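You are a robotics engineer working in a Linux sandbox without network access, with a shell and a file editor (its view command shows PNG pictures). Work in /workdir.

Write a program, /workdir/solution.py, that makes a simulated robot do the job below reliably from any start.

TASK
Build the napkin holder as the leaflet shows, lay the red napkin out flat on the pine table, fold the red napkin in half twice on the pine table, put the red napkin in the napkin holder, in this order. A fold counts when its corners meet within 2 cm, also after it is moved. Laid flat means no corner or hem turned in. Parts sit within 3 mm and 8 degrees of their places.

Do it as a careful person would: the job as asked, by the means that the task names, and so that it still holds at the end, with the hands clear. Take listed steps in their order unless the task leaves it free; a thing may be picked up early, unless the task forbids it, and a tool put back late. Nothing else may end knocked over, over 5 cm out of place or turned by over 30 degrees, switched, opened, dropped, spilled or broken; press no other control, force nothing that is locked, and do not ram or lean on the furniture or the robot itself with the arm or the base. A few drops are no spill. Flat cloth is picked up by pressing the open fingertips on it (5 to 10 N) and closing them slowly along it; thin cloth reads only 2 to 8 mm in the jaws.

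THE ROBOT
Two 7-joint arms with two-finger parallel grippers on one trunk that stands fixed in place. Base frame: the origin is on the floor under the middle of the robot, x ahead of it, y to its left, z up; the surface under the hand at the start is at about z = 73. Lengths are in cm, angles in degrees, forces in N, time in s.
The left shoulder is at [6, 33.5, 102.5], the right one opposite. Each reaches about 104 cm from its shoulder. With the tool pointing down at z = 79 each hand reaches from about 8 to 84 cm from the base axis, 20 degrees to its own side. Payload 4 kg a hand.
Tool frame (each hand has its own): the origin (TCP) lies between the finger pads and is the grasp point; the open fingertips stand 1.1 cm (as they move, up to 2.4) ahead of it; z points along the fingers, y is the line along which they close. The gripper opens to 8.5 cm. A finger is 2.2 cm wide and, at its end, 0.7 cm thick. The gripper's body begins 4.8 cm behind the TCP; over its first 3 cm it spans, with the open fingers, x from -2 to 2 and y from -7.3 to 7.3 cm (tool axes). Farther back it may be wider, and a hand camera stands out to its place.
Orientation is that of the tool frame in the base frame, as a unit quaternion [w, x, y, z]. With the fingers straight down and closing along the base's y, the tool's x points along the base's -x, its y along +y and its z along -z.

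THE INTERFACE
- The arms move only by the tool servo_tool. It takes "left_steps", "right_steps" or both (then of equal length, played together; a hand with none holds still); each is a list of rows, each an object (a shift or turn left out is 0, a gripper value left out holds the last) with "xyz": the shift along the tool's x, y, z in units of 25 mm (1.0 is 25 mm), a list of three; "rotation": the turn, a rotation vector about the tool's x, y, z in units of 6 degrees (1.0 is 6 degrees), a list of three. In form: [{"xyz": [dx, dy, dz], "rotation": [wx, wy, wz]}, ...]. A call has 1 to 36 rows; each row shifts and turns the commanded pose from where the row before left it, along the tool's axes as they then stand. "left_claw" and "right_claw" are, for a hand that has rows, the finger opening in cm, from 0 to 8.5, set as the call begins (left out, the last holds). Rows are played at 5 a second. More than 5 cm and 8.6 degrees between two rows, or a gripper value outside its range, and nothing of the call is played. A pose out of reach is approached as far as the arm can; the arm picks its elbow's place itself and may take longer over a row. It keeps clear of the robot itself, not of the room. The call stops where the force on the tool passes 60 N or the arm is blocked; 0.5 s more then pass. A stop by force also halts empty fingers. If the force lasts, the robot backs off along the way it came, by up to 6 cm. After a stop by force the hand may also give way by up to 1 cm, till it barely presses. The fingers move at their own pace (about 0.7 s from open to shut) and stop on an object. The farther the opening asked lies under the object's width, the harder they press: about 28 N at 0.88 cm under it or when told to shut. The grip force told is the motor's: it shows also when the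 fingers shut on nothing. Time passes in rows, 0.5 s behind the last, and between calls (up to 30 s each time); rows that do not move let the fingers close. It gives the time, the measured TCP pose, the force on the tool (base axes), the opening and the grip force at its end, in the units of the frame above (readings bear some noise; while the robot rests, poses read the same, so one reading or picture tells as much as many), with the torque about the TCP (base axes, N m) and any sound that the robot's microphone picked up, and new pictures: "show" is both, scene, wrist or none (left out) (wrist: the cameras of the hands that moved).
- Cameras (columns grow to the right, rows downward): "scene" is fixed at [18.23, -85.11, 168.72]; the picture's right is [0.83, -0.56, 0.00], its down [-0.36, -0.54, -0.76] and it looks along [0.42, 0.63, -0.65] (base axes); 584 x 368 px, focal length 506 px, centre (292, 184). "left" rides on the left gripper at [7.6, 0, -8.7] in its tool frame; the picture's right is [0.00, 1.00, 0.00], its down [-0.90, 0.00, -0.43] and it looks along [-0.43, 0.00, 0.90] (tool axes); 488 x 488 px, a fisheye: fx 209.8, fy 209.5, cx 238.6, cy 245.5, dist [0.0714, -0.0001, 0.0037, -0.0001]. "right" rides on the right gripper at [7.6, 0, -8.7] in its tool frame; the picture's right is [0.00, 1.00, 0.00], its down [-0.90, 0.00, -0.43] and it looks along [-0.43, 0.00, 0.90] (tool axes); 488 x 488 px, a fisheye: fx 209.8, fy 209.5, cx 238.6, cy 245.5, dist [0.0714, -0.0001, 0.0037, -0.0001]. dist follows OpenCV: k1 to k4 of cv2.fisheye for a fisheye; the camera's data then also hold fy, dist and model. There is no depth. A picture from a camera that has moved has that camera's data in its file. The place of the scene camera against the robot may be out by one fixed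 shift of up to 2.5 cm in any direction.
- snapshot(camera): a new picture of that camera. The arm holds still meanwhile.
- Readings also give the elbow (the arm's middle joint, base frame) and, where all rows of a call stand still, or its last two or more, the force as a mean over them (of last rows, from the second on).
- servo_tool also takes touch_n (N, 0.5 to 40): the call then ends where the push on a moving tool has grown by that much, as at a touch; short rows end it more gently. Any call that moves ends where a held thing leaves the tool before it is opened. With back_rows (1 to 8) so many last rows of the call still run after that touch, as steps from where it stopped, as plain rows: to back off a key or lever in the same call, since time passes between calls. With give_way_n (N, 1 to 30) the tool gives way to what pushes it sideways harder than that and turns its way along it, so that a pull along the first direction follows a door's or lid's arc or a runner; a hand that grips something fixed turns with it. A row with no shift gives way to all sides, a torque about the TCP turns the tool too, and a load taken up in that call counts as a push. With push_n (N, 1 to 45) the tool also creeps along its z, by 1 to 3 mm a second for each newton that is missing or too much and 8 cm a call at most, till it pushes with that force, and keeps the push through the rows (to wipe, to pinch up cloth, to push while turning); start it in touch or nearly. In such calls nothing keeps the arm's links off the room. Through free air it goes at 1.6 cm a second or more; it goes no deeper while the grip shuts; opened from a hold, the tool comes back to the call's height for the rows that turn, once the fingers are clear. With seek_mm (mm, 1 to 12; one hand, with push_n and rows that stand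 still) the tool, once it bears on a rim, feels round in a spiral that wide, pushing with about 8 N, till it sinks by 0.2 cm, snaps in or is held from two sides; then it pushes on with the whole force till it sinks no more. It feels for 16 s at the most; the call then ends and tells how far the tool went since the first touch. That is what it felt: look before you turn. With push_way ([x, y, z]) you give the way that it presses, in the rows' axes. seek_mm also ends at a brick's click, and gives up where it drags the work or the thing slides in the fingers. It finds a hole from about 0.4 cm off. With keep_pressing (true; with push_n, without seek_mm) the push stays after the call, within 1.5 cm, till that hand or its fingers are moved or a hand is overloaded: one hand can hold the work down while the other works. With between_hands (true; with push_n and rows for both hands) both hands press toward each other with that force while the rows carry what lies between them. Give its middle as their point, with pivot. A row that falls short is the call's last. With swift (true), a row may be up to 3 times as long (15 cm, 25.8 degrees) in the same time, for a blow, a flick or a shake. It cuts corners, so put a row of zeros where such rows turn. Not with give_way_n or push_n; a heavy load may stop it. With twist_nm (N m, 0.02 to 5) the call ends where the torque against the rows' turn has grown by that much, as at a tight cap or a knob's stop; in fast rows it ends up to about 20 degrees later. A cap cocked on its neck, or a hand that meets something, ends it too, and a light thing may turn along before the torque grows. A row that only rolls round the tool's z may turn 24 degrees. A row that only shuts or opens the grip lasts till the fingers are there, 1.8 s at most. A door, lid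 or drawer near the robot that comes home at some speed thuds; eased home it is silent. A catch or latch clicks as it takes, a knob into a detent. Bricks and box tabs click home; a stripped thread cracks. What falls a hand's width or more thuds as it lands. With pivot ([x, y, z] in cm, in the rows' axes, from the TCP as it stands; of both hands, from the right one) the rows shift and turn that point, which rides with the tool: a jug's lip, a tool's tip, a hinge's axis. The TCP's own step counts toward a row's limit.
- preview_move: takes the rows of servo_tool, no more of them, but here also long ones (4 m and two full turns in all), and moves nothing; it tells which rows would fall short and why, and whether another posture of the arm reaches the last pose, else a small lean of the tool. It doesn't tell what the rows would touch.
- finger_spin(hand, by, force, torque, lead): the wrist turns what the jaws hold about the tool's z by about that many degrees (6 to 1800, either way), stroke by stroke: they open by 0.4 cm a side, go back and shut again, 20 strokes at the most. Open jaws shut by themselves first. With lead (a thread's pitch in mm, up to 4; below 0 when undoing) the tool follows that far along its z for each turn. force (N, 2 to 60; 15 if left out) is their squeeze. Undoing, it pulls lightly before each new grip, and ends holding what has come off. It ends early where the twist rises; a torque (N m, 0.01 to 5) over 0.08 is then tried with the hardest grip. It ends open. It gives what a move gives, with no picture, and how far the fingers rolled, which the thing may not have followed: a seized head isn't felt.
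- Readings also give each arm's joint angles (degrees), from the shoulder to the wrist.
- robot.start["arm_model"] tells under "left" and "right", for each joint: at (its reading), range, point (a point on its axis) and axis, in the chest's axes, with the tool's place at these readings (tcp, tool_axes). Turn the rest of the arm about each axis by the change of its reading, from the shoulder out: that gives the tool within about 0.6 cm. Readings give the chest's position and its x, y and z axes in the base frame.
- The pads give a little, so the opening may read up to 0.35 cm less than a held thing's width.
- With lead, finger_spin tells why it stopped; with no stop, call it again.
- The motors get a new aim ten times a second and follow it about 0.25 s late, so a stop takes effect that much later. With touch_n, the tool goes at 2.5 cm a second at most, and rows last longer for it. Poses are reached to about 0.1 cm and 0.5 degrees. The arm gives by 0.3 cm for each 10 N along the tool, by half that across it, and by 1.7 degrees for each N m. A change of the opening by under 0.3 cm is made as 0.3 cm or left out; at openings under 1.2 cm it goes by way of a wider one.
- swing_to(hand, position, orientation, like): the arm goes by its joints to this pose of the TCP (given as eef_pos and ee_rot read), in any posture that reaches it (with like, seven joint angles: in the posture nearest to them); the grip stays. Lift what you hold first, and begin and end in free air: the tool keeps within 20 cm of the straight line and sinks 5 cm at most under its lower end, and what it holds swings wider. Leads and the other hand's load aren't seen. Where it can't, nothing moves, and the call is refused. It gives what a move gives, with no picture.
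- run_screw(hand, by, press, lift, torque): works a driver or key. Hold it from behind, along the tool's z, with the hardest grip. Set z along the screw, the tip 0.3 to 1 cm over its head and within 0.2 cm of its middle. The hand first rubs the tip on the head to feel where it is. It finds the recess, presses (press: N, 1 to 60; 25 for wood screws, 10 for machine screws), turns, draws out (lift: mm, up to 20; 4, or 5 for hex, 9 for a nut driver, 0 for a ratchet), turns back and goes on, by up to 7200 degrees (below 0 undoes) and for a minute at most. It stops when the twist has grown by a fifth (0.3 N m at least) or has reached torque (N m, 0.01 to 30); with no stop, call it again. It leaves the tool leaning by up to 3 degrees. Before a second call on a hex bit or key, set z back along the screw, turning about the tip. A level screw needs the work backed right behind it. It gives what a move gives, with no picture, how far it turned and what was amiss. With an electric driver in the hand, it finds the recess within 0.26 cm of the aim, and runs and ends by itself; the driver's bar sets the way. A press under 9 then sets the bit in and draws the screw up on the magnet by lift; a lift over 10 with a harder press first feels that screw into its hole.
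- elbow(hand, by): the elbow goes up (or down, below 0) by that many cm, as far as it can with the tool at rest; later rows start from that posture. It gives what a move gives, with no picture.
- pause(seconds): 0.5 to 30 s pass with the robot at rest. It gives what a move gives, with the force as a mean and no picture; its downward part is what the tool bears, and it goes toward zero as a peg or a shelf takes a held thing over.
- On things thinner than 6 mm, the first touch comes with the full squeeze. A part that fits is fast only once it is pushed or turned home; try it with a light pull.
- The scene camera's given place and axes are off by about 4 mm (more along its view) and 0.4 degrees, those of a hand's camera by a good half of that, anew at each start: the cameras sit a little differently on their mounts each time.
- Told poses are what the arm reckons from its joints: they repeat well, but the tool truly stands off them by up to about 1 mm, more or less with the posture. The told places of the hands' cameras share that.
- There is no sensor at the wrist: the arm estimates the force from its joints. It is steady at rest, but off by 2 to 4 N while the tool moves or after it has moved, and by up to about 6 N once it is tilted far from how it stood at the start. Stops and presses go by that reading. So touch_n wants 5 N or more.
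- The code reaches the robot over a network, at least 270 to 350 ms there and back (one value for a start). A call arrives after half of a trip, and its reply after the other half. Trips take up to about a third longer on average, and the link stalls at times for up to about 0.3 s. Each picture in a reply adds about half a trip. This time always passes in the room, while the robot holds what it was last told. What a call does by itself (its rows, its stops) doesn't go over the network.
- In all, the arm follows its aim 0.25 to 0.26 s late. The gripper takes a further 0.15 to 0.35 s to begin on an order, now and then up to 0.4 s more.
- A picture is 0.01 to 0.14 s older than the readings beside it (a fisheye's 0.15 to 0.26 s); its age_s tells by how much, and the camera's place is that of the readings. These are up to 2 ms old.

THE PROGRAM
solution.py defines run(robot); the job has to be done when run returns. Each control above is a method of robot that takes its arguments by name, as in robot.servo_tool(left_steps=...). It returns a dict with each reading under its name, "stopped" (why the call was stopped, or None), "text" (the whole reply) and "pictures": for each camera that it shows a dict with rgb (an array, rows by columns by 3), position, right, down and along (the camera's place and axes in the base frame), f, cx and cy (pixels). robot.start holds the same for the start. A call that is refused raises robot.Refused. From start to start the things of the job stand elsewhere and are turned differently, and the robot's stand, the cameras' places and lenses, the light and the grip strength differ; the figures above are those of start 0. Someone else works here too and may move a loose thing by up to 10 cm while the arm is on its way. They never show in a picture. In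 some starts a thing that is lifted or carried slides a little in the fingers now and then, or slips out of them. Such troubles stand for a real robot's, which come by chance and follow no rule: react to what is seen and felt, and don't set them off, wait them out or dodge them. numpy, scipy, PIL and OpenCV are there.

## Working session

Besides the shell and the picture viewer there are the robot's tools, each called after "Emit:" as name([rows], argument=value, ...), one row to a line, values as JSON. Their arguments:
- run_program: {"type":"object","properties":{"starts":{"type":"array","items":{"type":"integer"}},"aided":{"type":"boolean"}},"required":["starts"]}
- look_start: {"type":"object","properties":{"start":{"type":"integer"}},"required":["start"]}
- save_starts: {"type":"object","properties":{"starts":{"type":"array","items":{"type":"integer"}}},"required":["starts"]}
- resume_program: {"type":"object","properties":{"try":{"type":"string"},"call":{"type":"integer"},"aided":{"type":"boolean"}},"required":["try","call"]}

Start 0 reads:
clock: 0.0
left_eef_pos: [42.93, 16.27, 108.17]
left_ee_rot: [-0.001, 0.0, 1.0, 0.0]
left_contact_force: [0.0, 0.0, 0.0]
left_ft_torque: [0.0, 0.0, 0.0]
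left_width: 8.53
left_grip_force: 0.1
left_joint angles: [-1.1, 16.0, -34.1, 84.1, 8.9, 82.7, 146.9]
left_elbow: [17.2, 33.9, 142.99]
right_eef_pos: [45.83, -29.21, 103.97]
right_ee_rot: [0.0, 0.0, 1.0, 0.001]
right_contact_force: [0.0, 0.0, 0.0]
right_ft_torque: [0.0, 0.0, 0.0]
right_width: 8.53
right_grip_force: 0.0
right_joint angles: [-43.8, 37.2, -85.4, 90.7, 37.1, 86.6, 137.0]
right_elbow: [23.19, -51.09, 136.41]
chest position: [0.01, 0.01, 102.48]
chest axes: [[1.0, 0.0, 0.0], [0.0, 1.0, 0.0], [0.0, 0.0, 1.0]]
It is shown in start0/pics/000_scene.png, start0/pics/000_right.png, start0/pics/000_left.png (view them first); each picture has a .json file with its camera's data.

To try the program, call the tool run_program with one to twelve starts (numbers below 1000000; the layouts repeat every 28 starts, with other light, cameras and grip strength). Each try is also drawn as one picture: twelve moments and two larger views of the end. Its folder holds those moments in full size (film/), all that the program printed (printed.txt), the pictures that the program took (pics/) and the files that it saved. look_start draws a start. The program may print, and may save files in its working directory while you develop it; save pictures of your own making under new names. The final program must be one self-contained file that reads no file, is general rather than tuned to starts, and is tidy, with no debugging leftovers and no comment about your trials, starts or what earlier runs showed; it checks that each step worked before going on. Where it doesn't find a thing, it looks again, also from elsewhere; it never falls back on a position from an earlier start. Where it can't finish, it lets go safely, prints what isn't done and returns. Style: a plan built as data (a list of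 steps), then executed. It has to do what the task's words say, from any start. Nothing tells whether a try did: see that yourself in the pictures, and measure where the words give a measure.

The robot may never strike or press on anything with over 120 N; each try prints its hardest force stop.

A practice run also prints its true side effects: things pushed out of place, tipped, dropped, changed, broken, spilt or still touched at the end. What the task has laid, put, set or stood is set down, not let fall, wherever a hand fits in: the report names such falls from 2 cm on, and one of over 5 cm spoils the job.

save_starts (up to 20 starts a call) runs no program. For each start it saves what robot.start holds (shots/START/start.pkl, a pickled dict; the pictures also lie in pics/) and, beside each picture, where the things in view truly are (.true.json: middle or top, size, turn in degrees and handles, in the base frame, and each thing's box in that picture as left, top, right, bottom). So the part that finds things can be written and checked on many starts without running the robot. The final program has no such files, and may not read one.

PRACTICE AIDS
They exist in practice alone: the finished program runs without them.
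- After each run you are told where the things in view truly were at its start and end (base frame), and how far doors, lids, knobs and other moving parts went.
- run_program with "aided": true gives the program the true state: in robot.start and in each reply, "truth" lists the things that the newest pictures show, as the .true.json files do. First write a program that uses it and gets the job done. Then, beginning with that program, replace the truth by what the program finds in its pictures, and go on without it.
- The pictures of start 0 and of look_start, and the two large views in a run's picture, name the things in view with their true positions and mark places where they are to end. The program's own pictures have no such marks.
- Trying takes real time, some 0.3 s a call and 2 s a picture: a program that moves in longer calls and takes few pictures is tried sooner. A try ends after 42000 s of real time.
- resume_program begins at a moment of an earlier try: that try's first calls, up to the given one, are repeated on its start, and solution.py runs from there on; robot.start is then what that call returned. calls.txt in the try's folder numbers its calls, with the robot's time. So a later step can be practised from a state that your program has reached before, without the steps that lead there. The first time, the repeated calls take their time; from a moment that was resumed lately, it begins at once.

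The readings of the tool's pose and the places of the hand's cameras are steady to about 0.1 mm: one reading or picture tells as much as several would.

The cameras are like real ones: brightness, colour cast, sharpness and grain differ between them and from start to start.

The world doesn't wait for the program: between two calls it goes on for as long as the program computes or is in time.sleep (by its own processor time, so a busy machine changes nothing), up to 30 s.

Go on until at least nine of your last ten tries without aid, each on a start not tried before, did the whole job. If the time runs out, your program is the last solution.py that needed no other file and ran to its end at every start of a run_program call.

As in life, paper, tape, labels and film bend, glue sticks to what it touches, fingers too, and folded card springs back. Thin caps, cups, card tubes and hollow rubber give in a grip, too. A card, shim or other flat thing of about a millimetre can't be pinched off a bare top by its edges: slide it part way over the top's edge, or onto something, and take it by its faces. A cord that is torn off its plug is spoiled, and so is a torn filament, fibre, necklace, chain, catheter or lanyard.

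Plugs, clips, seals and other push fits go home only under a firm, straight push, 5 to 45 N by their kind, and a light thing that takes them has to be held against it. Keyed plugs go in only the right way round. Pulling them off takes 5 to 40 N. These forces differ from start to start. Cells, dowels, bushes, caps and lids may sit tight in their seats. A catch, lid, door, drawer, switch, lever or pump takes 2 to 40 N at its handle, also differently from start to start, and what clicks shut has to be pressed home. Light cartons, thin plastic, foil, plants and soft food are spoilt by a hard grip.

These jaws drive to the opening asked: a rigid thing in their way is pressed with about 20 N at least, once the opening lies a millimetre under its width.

```bash
cd /workdir; ls -laR . | head -50; cat start0/pics/*.json; nproc; free -g; python3 -c "import cv2, scipy, numpy; print(cv2.__version__, scipy.__version__, numpy.__version__)"
```

```text
.:
total 16
drwxr-xr-x  4 agent agent 4096 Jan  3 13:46 .
drwxr-xr-x 22 root  root  4096 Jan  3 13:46 ..
drwxr-xr-x  2 agent agent 4096 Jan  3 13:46 pics
drwxr-xr-x  3 agent agent 4096 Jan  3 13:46 start0

./pics:
total 8
drwxr-xr-x 2 agent agent 4096 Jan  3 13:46 .
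drwxr-xr-x 4 agent agent 4096 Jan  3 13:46 ..

./start0:
total 12
drwxr-xr-x 3 agent agent 4096 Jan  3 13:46 .
drwxr-xr-x 4 agent agent 4096 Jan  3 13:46 ..
drwxr-xr-x 2 agent agent 4096 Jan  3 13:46 pics

./start0/pics:
total 940
drwxr-xr-x 2 agent agent   4096 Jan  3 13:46 .
drwxr-xr-x 3 agent agent   4096 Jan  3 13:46 ..
-rw-r--r-- 1 agent agent    268 Jan  1  1970 000_left.json
-rw-r--r-- 1 agent agent 323318 Jan  1  1970 000_left.png
-rw-r--r-- 1 agent agent    270 Jan  1  1970 000_right.json
-rw-r--r-- 1 agent agent 294197 Jan  1  1970 000_right.png
-rw-r--r-- 1 agent agent    197 Jan  1  1970 000_scene.json
-rw-r--r-- 1 agent agent 321285 Jan  1  1970 000_scene.png
{"position": [35.39, 16.28, 116.87], "right": [-0.0013, 1.0, -0.0], "down": [0.9035, 0.0012, 0.4285], "along": [0.4285, 0.0005, -0.9035], "f": 209.8, "cx": 238.6, "cy": 245.5, "fy": 209.5, "dist": [0.0714, -0.0001, 0.0037, -0.0001], "model": "fisheye", "age_s": 0.215}{"position": [38.26, -29.18, 112.81], "right": [-0.0005, 1.0, 0.0009], "down": [0.9025, 0.0001, 0.4305], "along": [0.4305, 0.001, -0.9025], "f": 209.8, "cx": 238.6, "cy": 245.5, "fy": 209.5, "dist": [0.0714, -0.0001, 0.0037, -0.0001], "model": "fisheye", "age_s": 0.227}{"position": [18.23, -85.11, 168.72], "right": [0.8303, -0.5574, 0.0], "down": [-0.3608, -0.5374, -0.7622], "along": [0.4248, 0.6328, -0.6473], "f": 505.5, "cx": 292.0, "cy": 184.0, "age_s": 0.038}2
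               total        used        free      shared  buff/cache   available
Mem:               3           0           3           0           0           3
Swap:              0           0           0
4.12.0 1.16.1 2.3.5
```

View /workdir/start0/pics/000_scene.png

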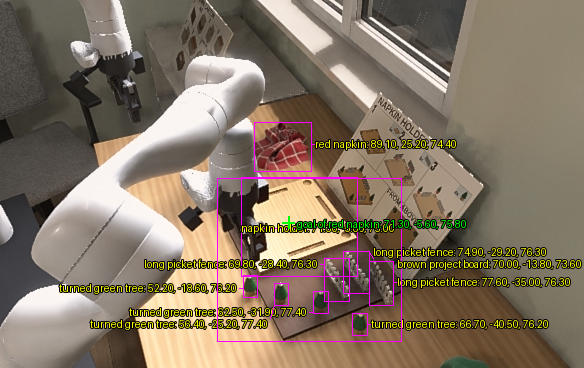

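View /workdir/start0/pics/000_right.png

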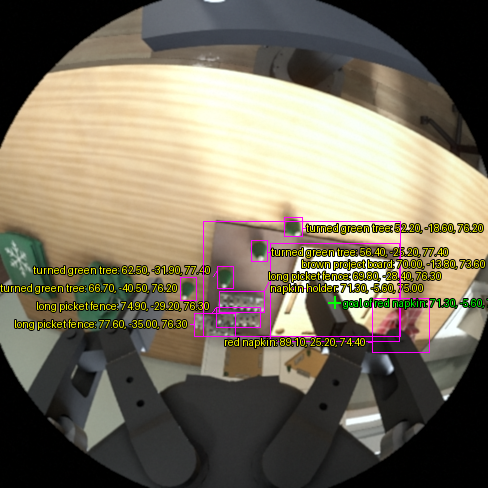

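View /workdir/start0/pics/000_left.png

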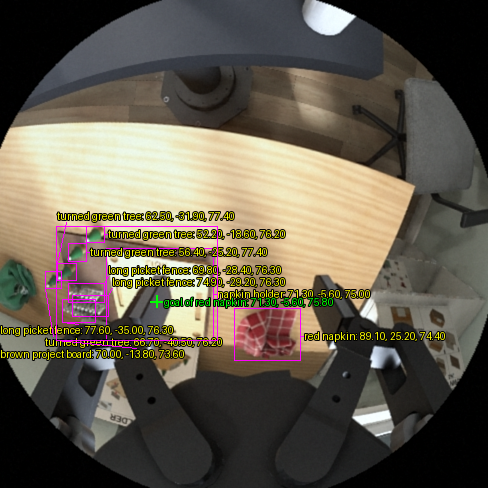

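Emit:
save_starts(starts=[0,1,2,3,4,5,6,7,8,9,10,11,12,13,14,15,16,17,18,19])

```text
shots/0: start.pkl, pics/000_scene.true.json, pics/000_right.true.json, pics/000_left.true.json
shots/1: start.pkl, pics/000_scene.true.json, pics/000_right.true.json, pics/000_left.true.json
shots/2: start.pkl, pics/000_scene.true.json, pics/000_right.true.json, pics/000_left.true.json
shots/3: start.pkl, pics/000_scene.true.json, pics/000_right.true.json, pics/000_left.true.json
shots/4: start.pkl, pics/000_scene.true.json, pics/000_right.true.json, pics/000_left.true.json
shots/5: start.pkl, pics/000_scene.true.json, pics/000_right.true.json, pics/000_left.true.json
shots/6: start.pkl, pics/000_scene.true.json, pics/000_right.true.json, pics/000_left.true.json
shots/7: start.pkl, pics/000_scene.true.json, pics/000_right.true.json, pics/000_left.true.json
shots/8: start.pkl, pics/000_scene.true.json, pics/000_right.true.json, pics/000_left.true.json
shots/9: start.pkl, pics/000_scene.true.json, pics/000_right.true.json, pics/000_left.true.json
shots/10: start.pkl, pics/000_scene.true.json, pics/000_right.true.json, pics/000_left.true.json
shots/11: start.pkl, pics/000_scene.true.json, pics/000_right.true.json, pics/000_left.true.json
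shots/12: start.pkl, pics/000_scene.true.json, pics/000_right.true.json, pics/000_left.true.json
shots/13: start.pkl, pics/000_scene.true.json, pics/000_right.true.json, pics/000_left.true.json
shots/14: start.pkl, pics/000_scene.true.json, pics/000_right.true.json, pics/000_left.true.json
shots/15: start.pkl, pics/000_scene.true.json, pics/000_right.true.json, pics/000_left.true.json
shots/16: start.pkl, pics/000_scene.true.json, pics/000_right.true.json, pics/000_left.true.json
shots/17: start.pkl, pics/000_scene.true.json, pics/000_right.true.json, pics/000_left.true.json
shots/18: start.pkl, pics/000_scene.true.json, pics/000_right.true.json, pics/000_left.true.json
shots/19: start.pkl, pics/000_scene.true.json, pics/000_right.true.json, pics/000_left.true.json
```

Emit:
save_starts(starts=[20,21,22,23,24,25,26,27])

```text
shots/20: start.pkl, pics/000_scene.true.json, pics/000_right.true.json, pics/000_left.true.json
shots/21: start.pkl, pics/000_scene.true.json, pics/000_right.true.json, pics/000_left.true.json
shots/22: start.pkl, pics/000_scene.true.json, pics/000_right.true.json, pics/000_left.true.json
shots/23: start.pkl, pics/000_scene.true.json, pics/000_right.true.json, pics/000_left.true.json
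shots/24: start.pkl, pics/000_scene.true.json, pics/000_right.true.json, pics/000_left.true.json
shots/25: start.pkl, pics/000_scene.true.json, pics/000_right.true.json, pics/000_left.true.json
shots/26: start.pkl, pics/000_scene.true.json, pics/000_right.true.json, pics/000_left.true.json
shots/27: start.pkl, pics/000_scene.true.json, pics/000_right.true.json, pics/000_left.true.json
```

```bash
cd /workdir; ls shots/0 shots/0/pics; cat shots/0/pics/000_scene.true.json; echo; python3 -c "
import pickle
d=pickle.load(open('shots/0/start.pkl','rb'))
for k,v in d.items():
    if k=='pictures':
        for c,p in v.items(): print(c,{a:(b.shape if hasattr(b,'shape') else b) for a,b in p.items()})
    else: print(k,':',v)
"
```

```text
shots/0:
pics
start.pkl

shots/0/pics:
000_left.json
000_left.png
000_left.true.json
000_right.json
000_right.png
000_right.true.json
000_scene.json
000_scene.png
000_scene.true.json
{"time_s": 0.0, "things": [{"name": "napkin holder", "centre": [71.3, -5.6, 75.0], "size": [26.4, 26.4, 1.6], "yaw": -99.0, "tilt": 0, "foot_top_z": [74.2, 75.8], "box": [241, 177, 357, 276]}, {"name": "long picket fence", "centre": [77.6, -35.0, 76.3], "size": [10.0, 1.4, 4.2], "yaw": 72.0, "tilt": 0, "foot_top_z": [74.2, 78.4], "box": [369, 261, 393, 305]}, {"name": "long picket fence", "centre": [74.9, -29.2, 76.3], "size": [10.0, 1.4, 4.2], "yaw": -99.0, "tilt": 0, "foot_top_z": [74.2, 78.4], "box": [343, 251, 369, 293]}, {"name": "long picket fence", "centre": [69.8, -28.4, 76.3], "size": [10.0, 1.4, 4.2], "yaw": -99.0, "tilt": 0, "foot_top_z": [74.2, 78.4], "box": [324, 258, 349, 301]}, {"name": "turned green tree", "centre": [62.5, -31.9, 77.4], "size": [3.2, 3.2, 6.4], "yaw": 30.0, "tilt": 0, "foot_top_z": [74.2, 80.6], "box": [313, 291, 328, 313]}, {"name":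 "turned green tree", "centre": [66.7, -40.5, 76.2], "size": [3.2, 3.2, 6.4], "yaw": 153.0, "tilt": 0, "foot_top_z": [73.0, 79.4], "box": [352, 313, 367, 335]}, {"name": "turned green tree", "centre": [52.2, -18.6, 76.2], "size": [3.2, 3.2, 6.4], "yaw": 127.0, "tilt": 0, "foot_top_z": [73.0, 79.4], "box": [243, 275, 257, 297]}, {"name": "turned green tree", "centre": [56.4, -25.2, 77.4], "size": [3.2, 3.2, 6.4], "yaw": 179.0, "tilt": 0, "foot_top_z": [74.2, 80.6], "box": [274, 283, 288, 305]}, {"name": "red napkin", "centre": [89.1, 25.2, 74.4], "corners": [[77.2, 32.9, 73.2], [78.6, 18.1, 73.4], [93.4, 14.5, 73.3], [95.8, 32.2, 74.6]], "top_z": 77.6, "own_corners": [[91.4, 28.7, 73.1], [98.2, 23.6, 74.1], [93.4, 14.5, 73.3], [77.2, 32.9, 73.2]], "lies_open": 0.34, "box": [254, 122, 311, 171]}, {"name": "pine table", "top": [64.9, -26.4, 73.0], "size": [160.0, 78.0], "yaw": -100.0}, {"name": "napkin holder", "top": [71.3, -5.6, 75.8], "size": [20.0, 20.0], "yaw": -99.0}, {"name": "brown project board", "centre": [70.0, -13.8, 73.6], "size": [45.0, 30.0, 1.2], "yaw": -99.0, "tilt": 0, "foot_top_z": [73.0, 74.2], "box": [217, 178, 401, 341]}]}
stopped : None
text : clock: 0.0
left_eef_pos: [42.93, 16.27, 108.17]
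left_ee_rot: [-0.001, 0.0, 1.0, 0.0]
left_contact_force: [0.0, 0.0, 0.0]
left_ft_torque: [0.0, 0.0, 0.0]
left_width: 8.53
left_grip_force: 0.1
left_joint angles: [-1.1, 16.0, -34.1, 84.1, 8.9, 82.7, 146.9]
left_elbow: [17.2, 33.9, 142.99]
right_eef_pos: [45.83, -29.21, 103.97]
right_ee_rot: [0.0, 0.0, 1.0, 0.001]
right_contact_force: [0.0, 0.0, 0.0]
right_ft_torque: [0.0, 0.0, 0.0]
right_width: 8.53
right_grip_force: 0.0
right_joint angles: [-43.8, 37.2, -85.4, 90.7, 37.1, 86.6, 137.0]
right_elbow: [23.19, -51.09, 136.41]
chest position: [0.01, 0.01, 102.48]
chest axes: [[1.0, 0.0, 0.0], [0.0, 1.0, 0.0], [0.0, 0.0, 1.0]]
clock : 0.0
left_eef_pos : [42.93, 16.27, 108.17]
left_ee_rot : [-0.001, 0.0, 1.0, 0.0]
left_contact_force : [0.0, 0.0, 0.0]
left_ft_torque : [0.0, 0.0, 0.0]
left_width : 8.53
left_grip_force : 0.1
left_joint angles : [-1.1, 16.0, -34.1, 84.1, 8.9, 82.7, 146.9]
left_elbow : [17.2, 33.9, 142.99]
right_eef_pos : [45.83, -29.21, 103.97]
right_ee_rot : [0.0, 0.0, 1.0, 0.001]
right_contact_force : [0.0, 0.0, 0.0]
right_ft_torque : [0.0, 0.0, 0.0]
right_width : 8.53
right_grip_force : 0.0
right_joint angles : [-43.8, 37.2, -85.4, 90.7, 37.1, 86.6, 137.0]
right_elbow : [23.19, -51.09, 136.41]
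chest position : [0.01, 0.01, 102.48]
chest axes : [[1.0, 0.0, 0.0], [0.0, 1.0, 0.0], [0.0, 0.0, 1.0]]
scene {'position': (3,), 'right': (3,), 'down': (3,), 'along': (3,), 'f': 505.5, 'cx': 292.0, 'cy': 184.0, 'age_s': 0.038, 'rgb': (368, 584, 3)}
right {'position': (3,), 'right': (3,), 'down': (3,), 'along': (3,), 'f': 209.8, 'cx': 238.6, 'cy': 245.5, 'fy': 209.5, 'dist': (4,), 'model': 'fisheye', 'age_s': 0.227, 'rgb': (488, 488, 3)}
left {'position': (3,), 'right': (3,), 'down': (3,), 'along': (3,), 'f': 209.8, 'cx': 238.6, 'cy': 245.5, 'fy': 209.5, 'dist': (4,), 'model': 'fisheye', 'age_s': 0.215, 'rgb': (488, 488, 3)}
arm_model : {'left': {'at': [-1.11, 15.99, -34.1, 84.1, 8.9, 82.72, 146.9], 'range': [[-175.0, 175.0], [-126.0, 126.0], [-175.0, 175.0], [2.0, 145.0], [-175.0, 175.0], [-117.0, 117.0], [-175.0, 175.0]], 'point': [[6.0, 33.0, -12.84], [5.99, 33.54, 0.0], [11.77, 34.29, 20.22], [17.23, 33.86, 40.55], [34.21, 22.04, 37.98], [43.0, 16.29, 36.62], [42.96, 16.27, 19.87]], 'axis': [[0.0, 0.0, -1.0], [-0.0193, 0.9998, 0.0], [0.2753, 0.0053, 0.9613], [0.5228, 0.8383, -0.1544], [0.8308, -0.5417, -0.1281], [0.5461, 0.8377, -0.0009], [-0.0017, 0.0, -1.0]], 'slides': [False, False, False, False, False, False, False], 'tcp': [42.94, 16.27, 5.67], 'tool_axes': [[-1.0, -0.0001, 0.0017], [-0.0001, 1.0, 0.0], [-0.0017, 0.0, -1.0]]}, 'right': {'at': [-43.79, 37.19, -85.42, 90.74, 37.11, 86.58, 136.96], 'range': [[-175.0, 175.0], [-126.0, 126.0], [-175.0, 175.0], [2.0, 145.0], [-175.0, 175.0], [-117.0, 117.0], [-175.0, 175.0]], 'point': [[6.0, -33.0, -12.84], [5.63, -33.39, 0.0], [14.37, -42.65, 16.76], [23.22, -51.06, 33.9], [38.1, -36.48, 33.07], [45.82, -29.25, 32.45], [45.82, -29.22, 15.7]], 'axis': [[0.0, 0.0, 1.0], [0.692, 0.7219, 0.0], [-0.4363, 0.4183, -0.7967], [-0.5181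, 0.6071, 0.6025], [-0.73, -0.681, 0.0585], [-0.6821, 0.7312, 0.0003], [-0.0006, -0.001, 1.0]], 'slides': [False, False, False, False, False, False, False], 'tcp': [45.83, -29.21, 1.5], 'tool_axes': [[-1.0, 0.0006, -0.0006], [0.0006, 1.0, 0.001], [0.0006, 0.001, -1.0]]}}
```

```bash
cd /workdir; mkdir -p v; cat > montage.py <<'E'
import sys, cv2, numpy as np
def montage(ims, cols):
    h=max(i.shape[0] for i in ims); w=max(i.shape[1] for i in ims)
    rows=(len(ims)+cols-1)//cols
    M=np.zeros((rows*h,cols*w,3),np.uint8)
    for k,i in enumerate(ims):
        if i.ndim==2: i=np.dstack([i]*3)
        M[(k//cols)*h:(k//cols)*h+i.shape[0],(k%cols)*w:(k%cols)*w+i.shape[1]]=i
    return M
if __name__=='__main__':
    out=sys.argv[1]; cols=int(sys.argv[2])
    ims=[]
    for f in sys.argv[3:]:
        i=cv2.imread(f); cv2.putText(i,f[-30:],(3,12),0,0.45,(0,255,255),1); ims.append(i)
    cv2.imwrite(out,montage(ims,cols))
E
python3 montage.py v/a.png 3 $(for i in 0 1 2 3 4 5 6 7 8 9 10 11; do echo shots/$i/pics/000_scene.png; done)
python3 montage.py v/b.png 4 $(for i in $(seq 12 27); do echo shots/$i/pics/000_scene.png; done)
```

```text
(no output)
```

View /workdir/v/a.png

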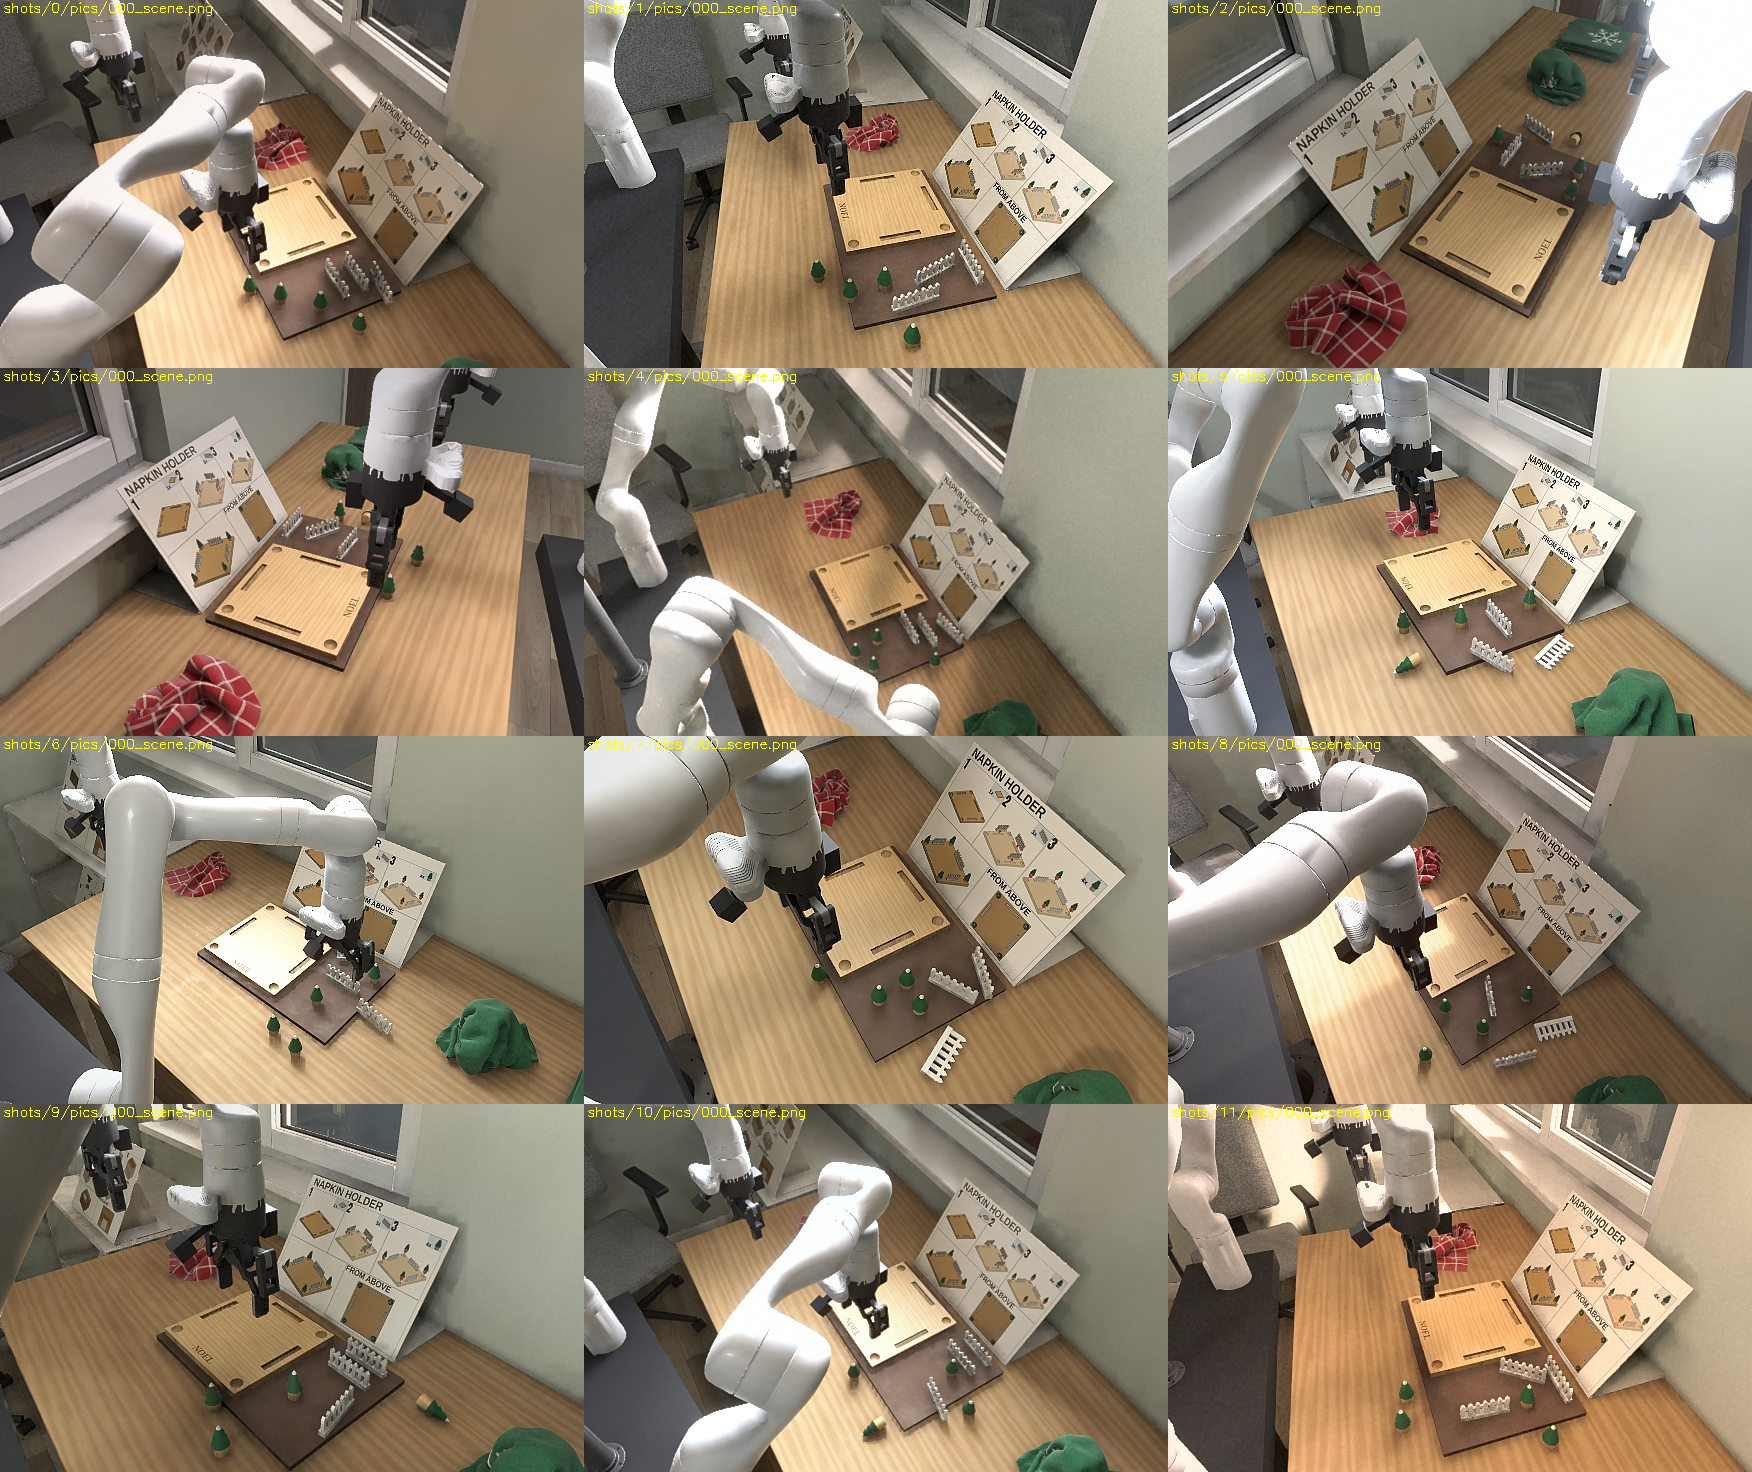

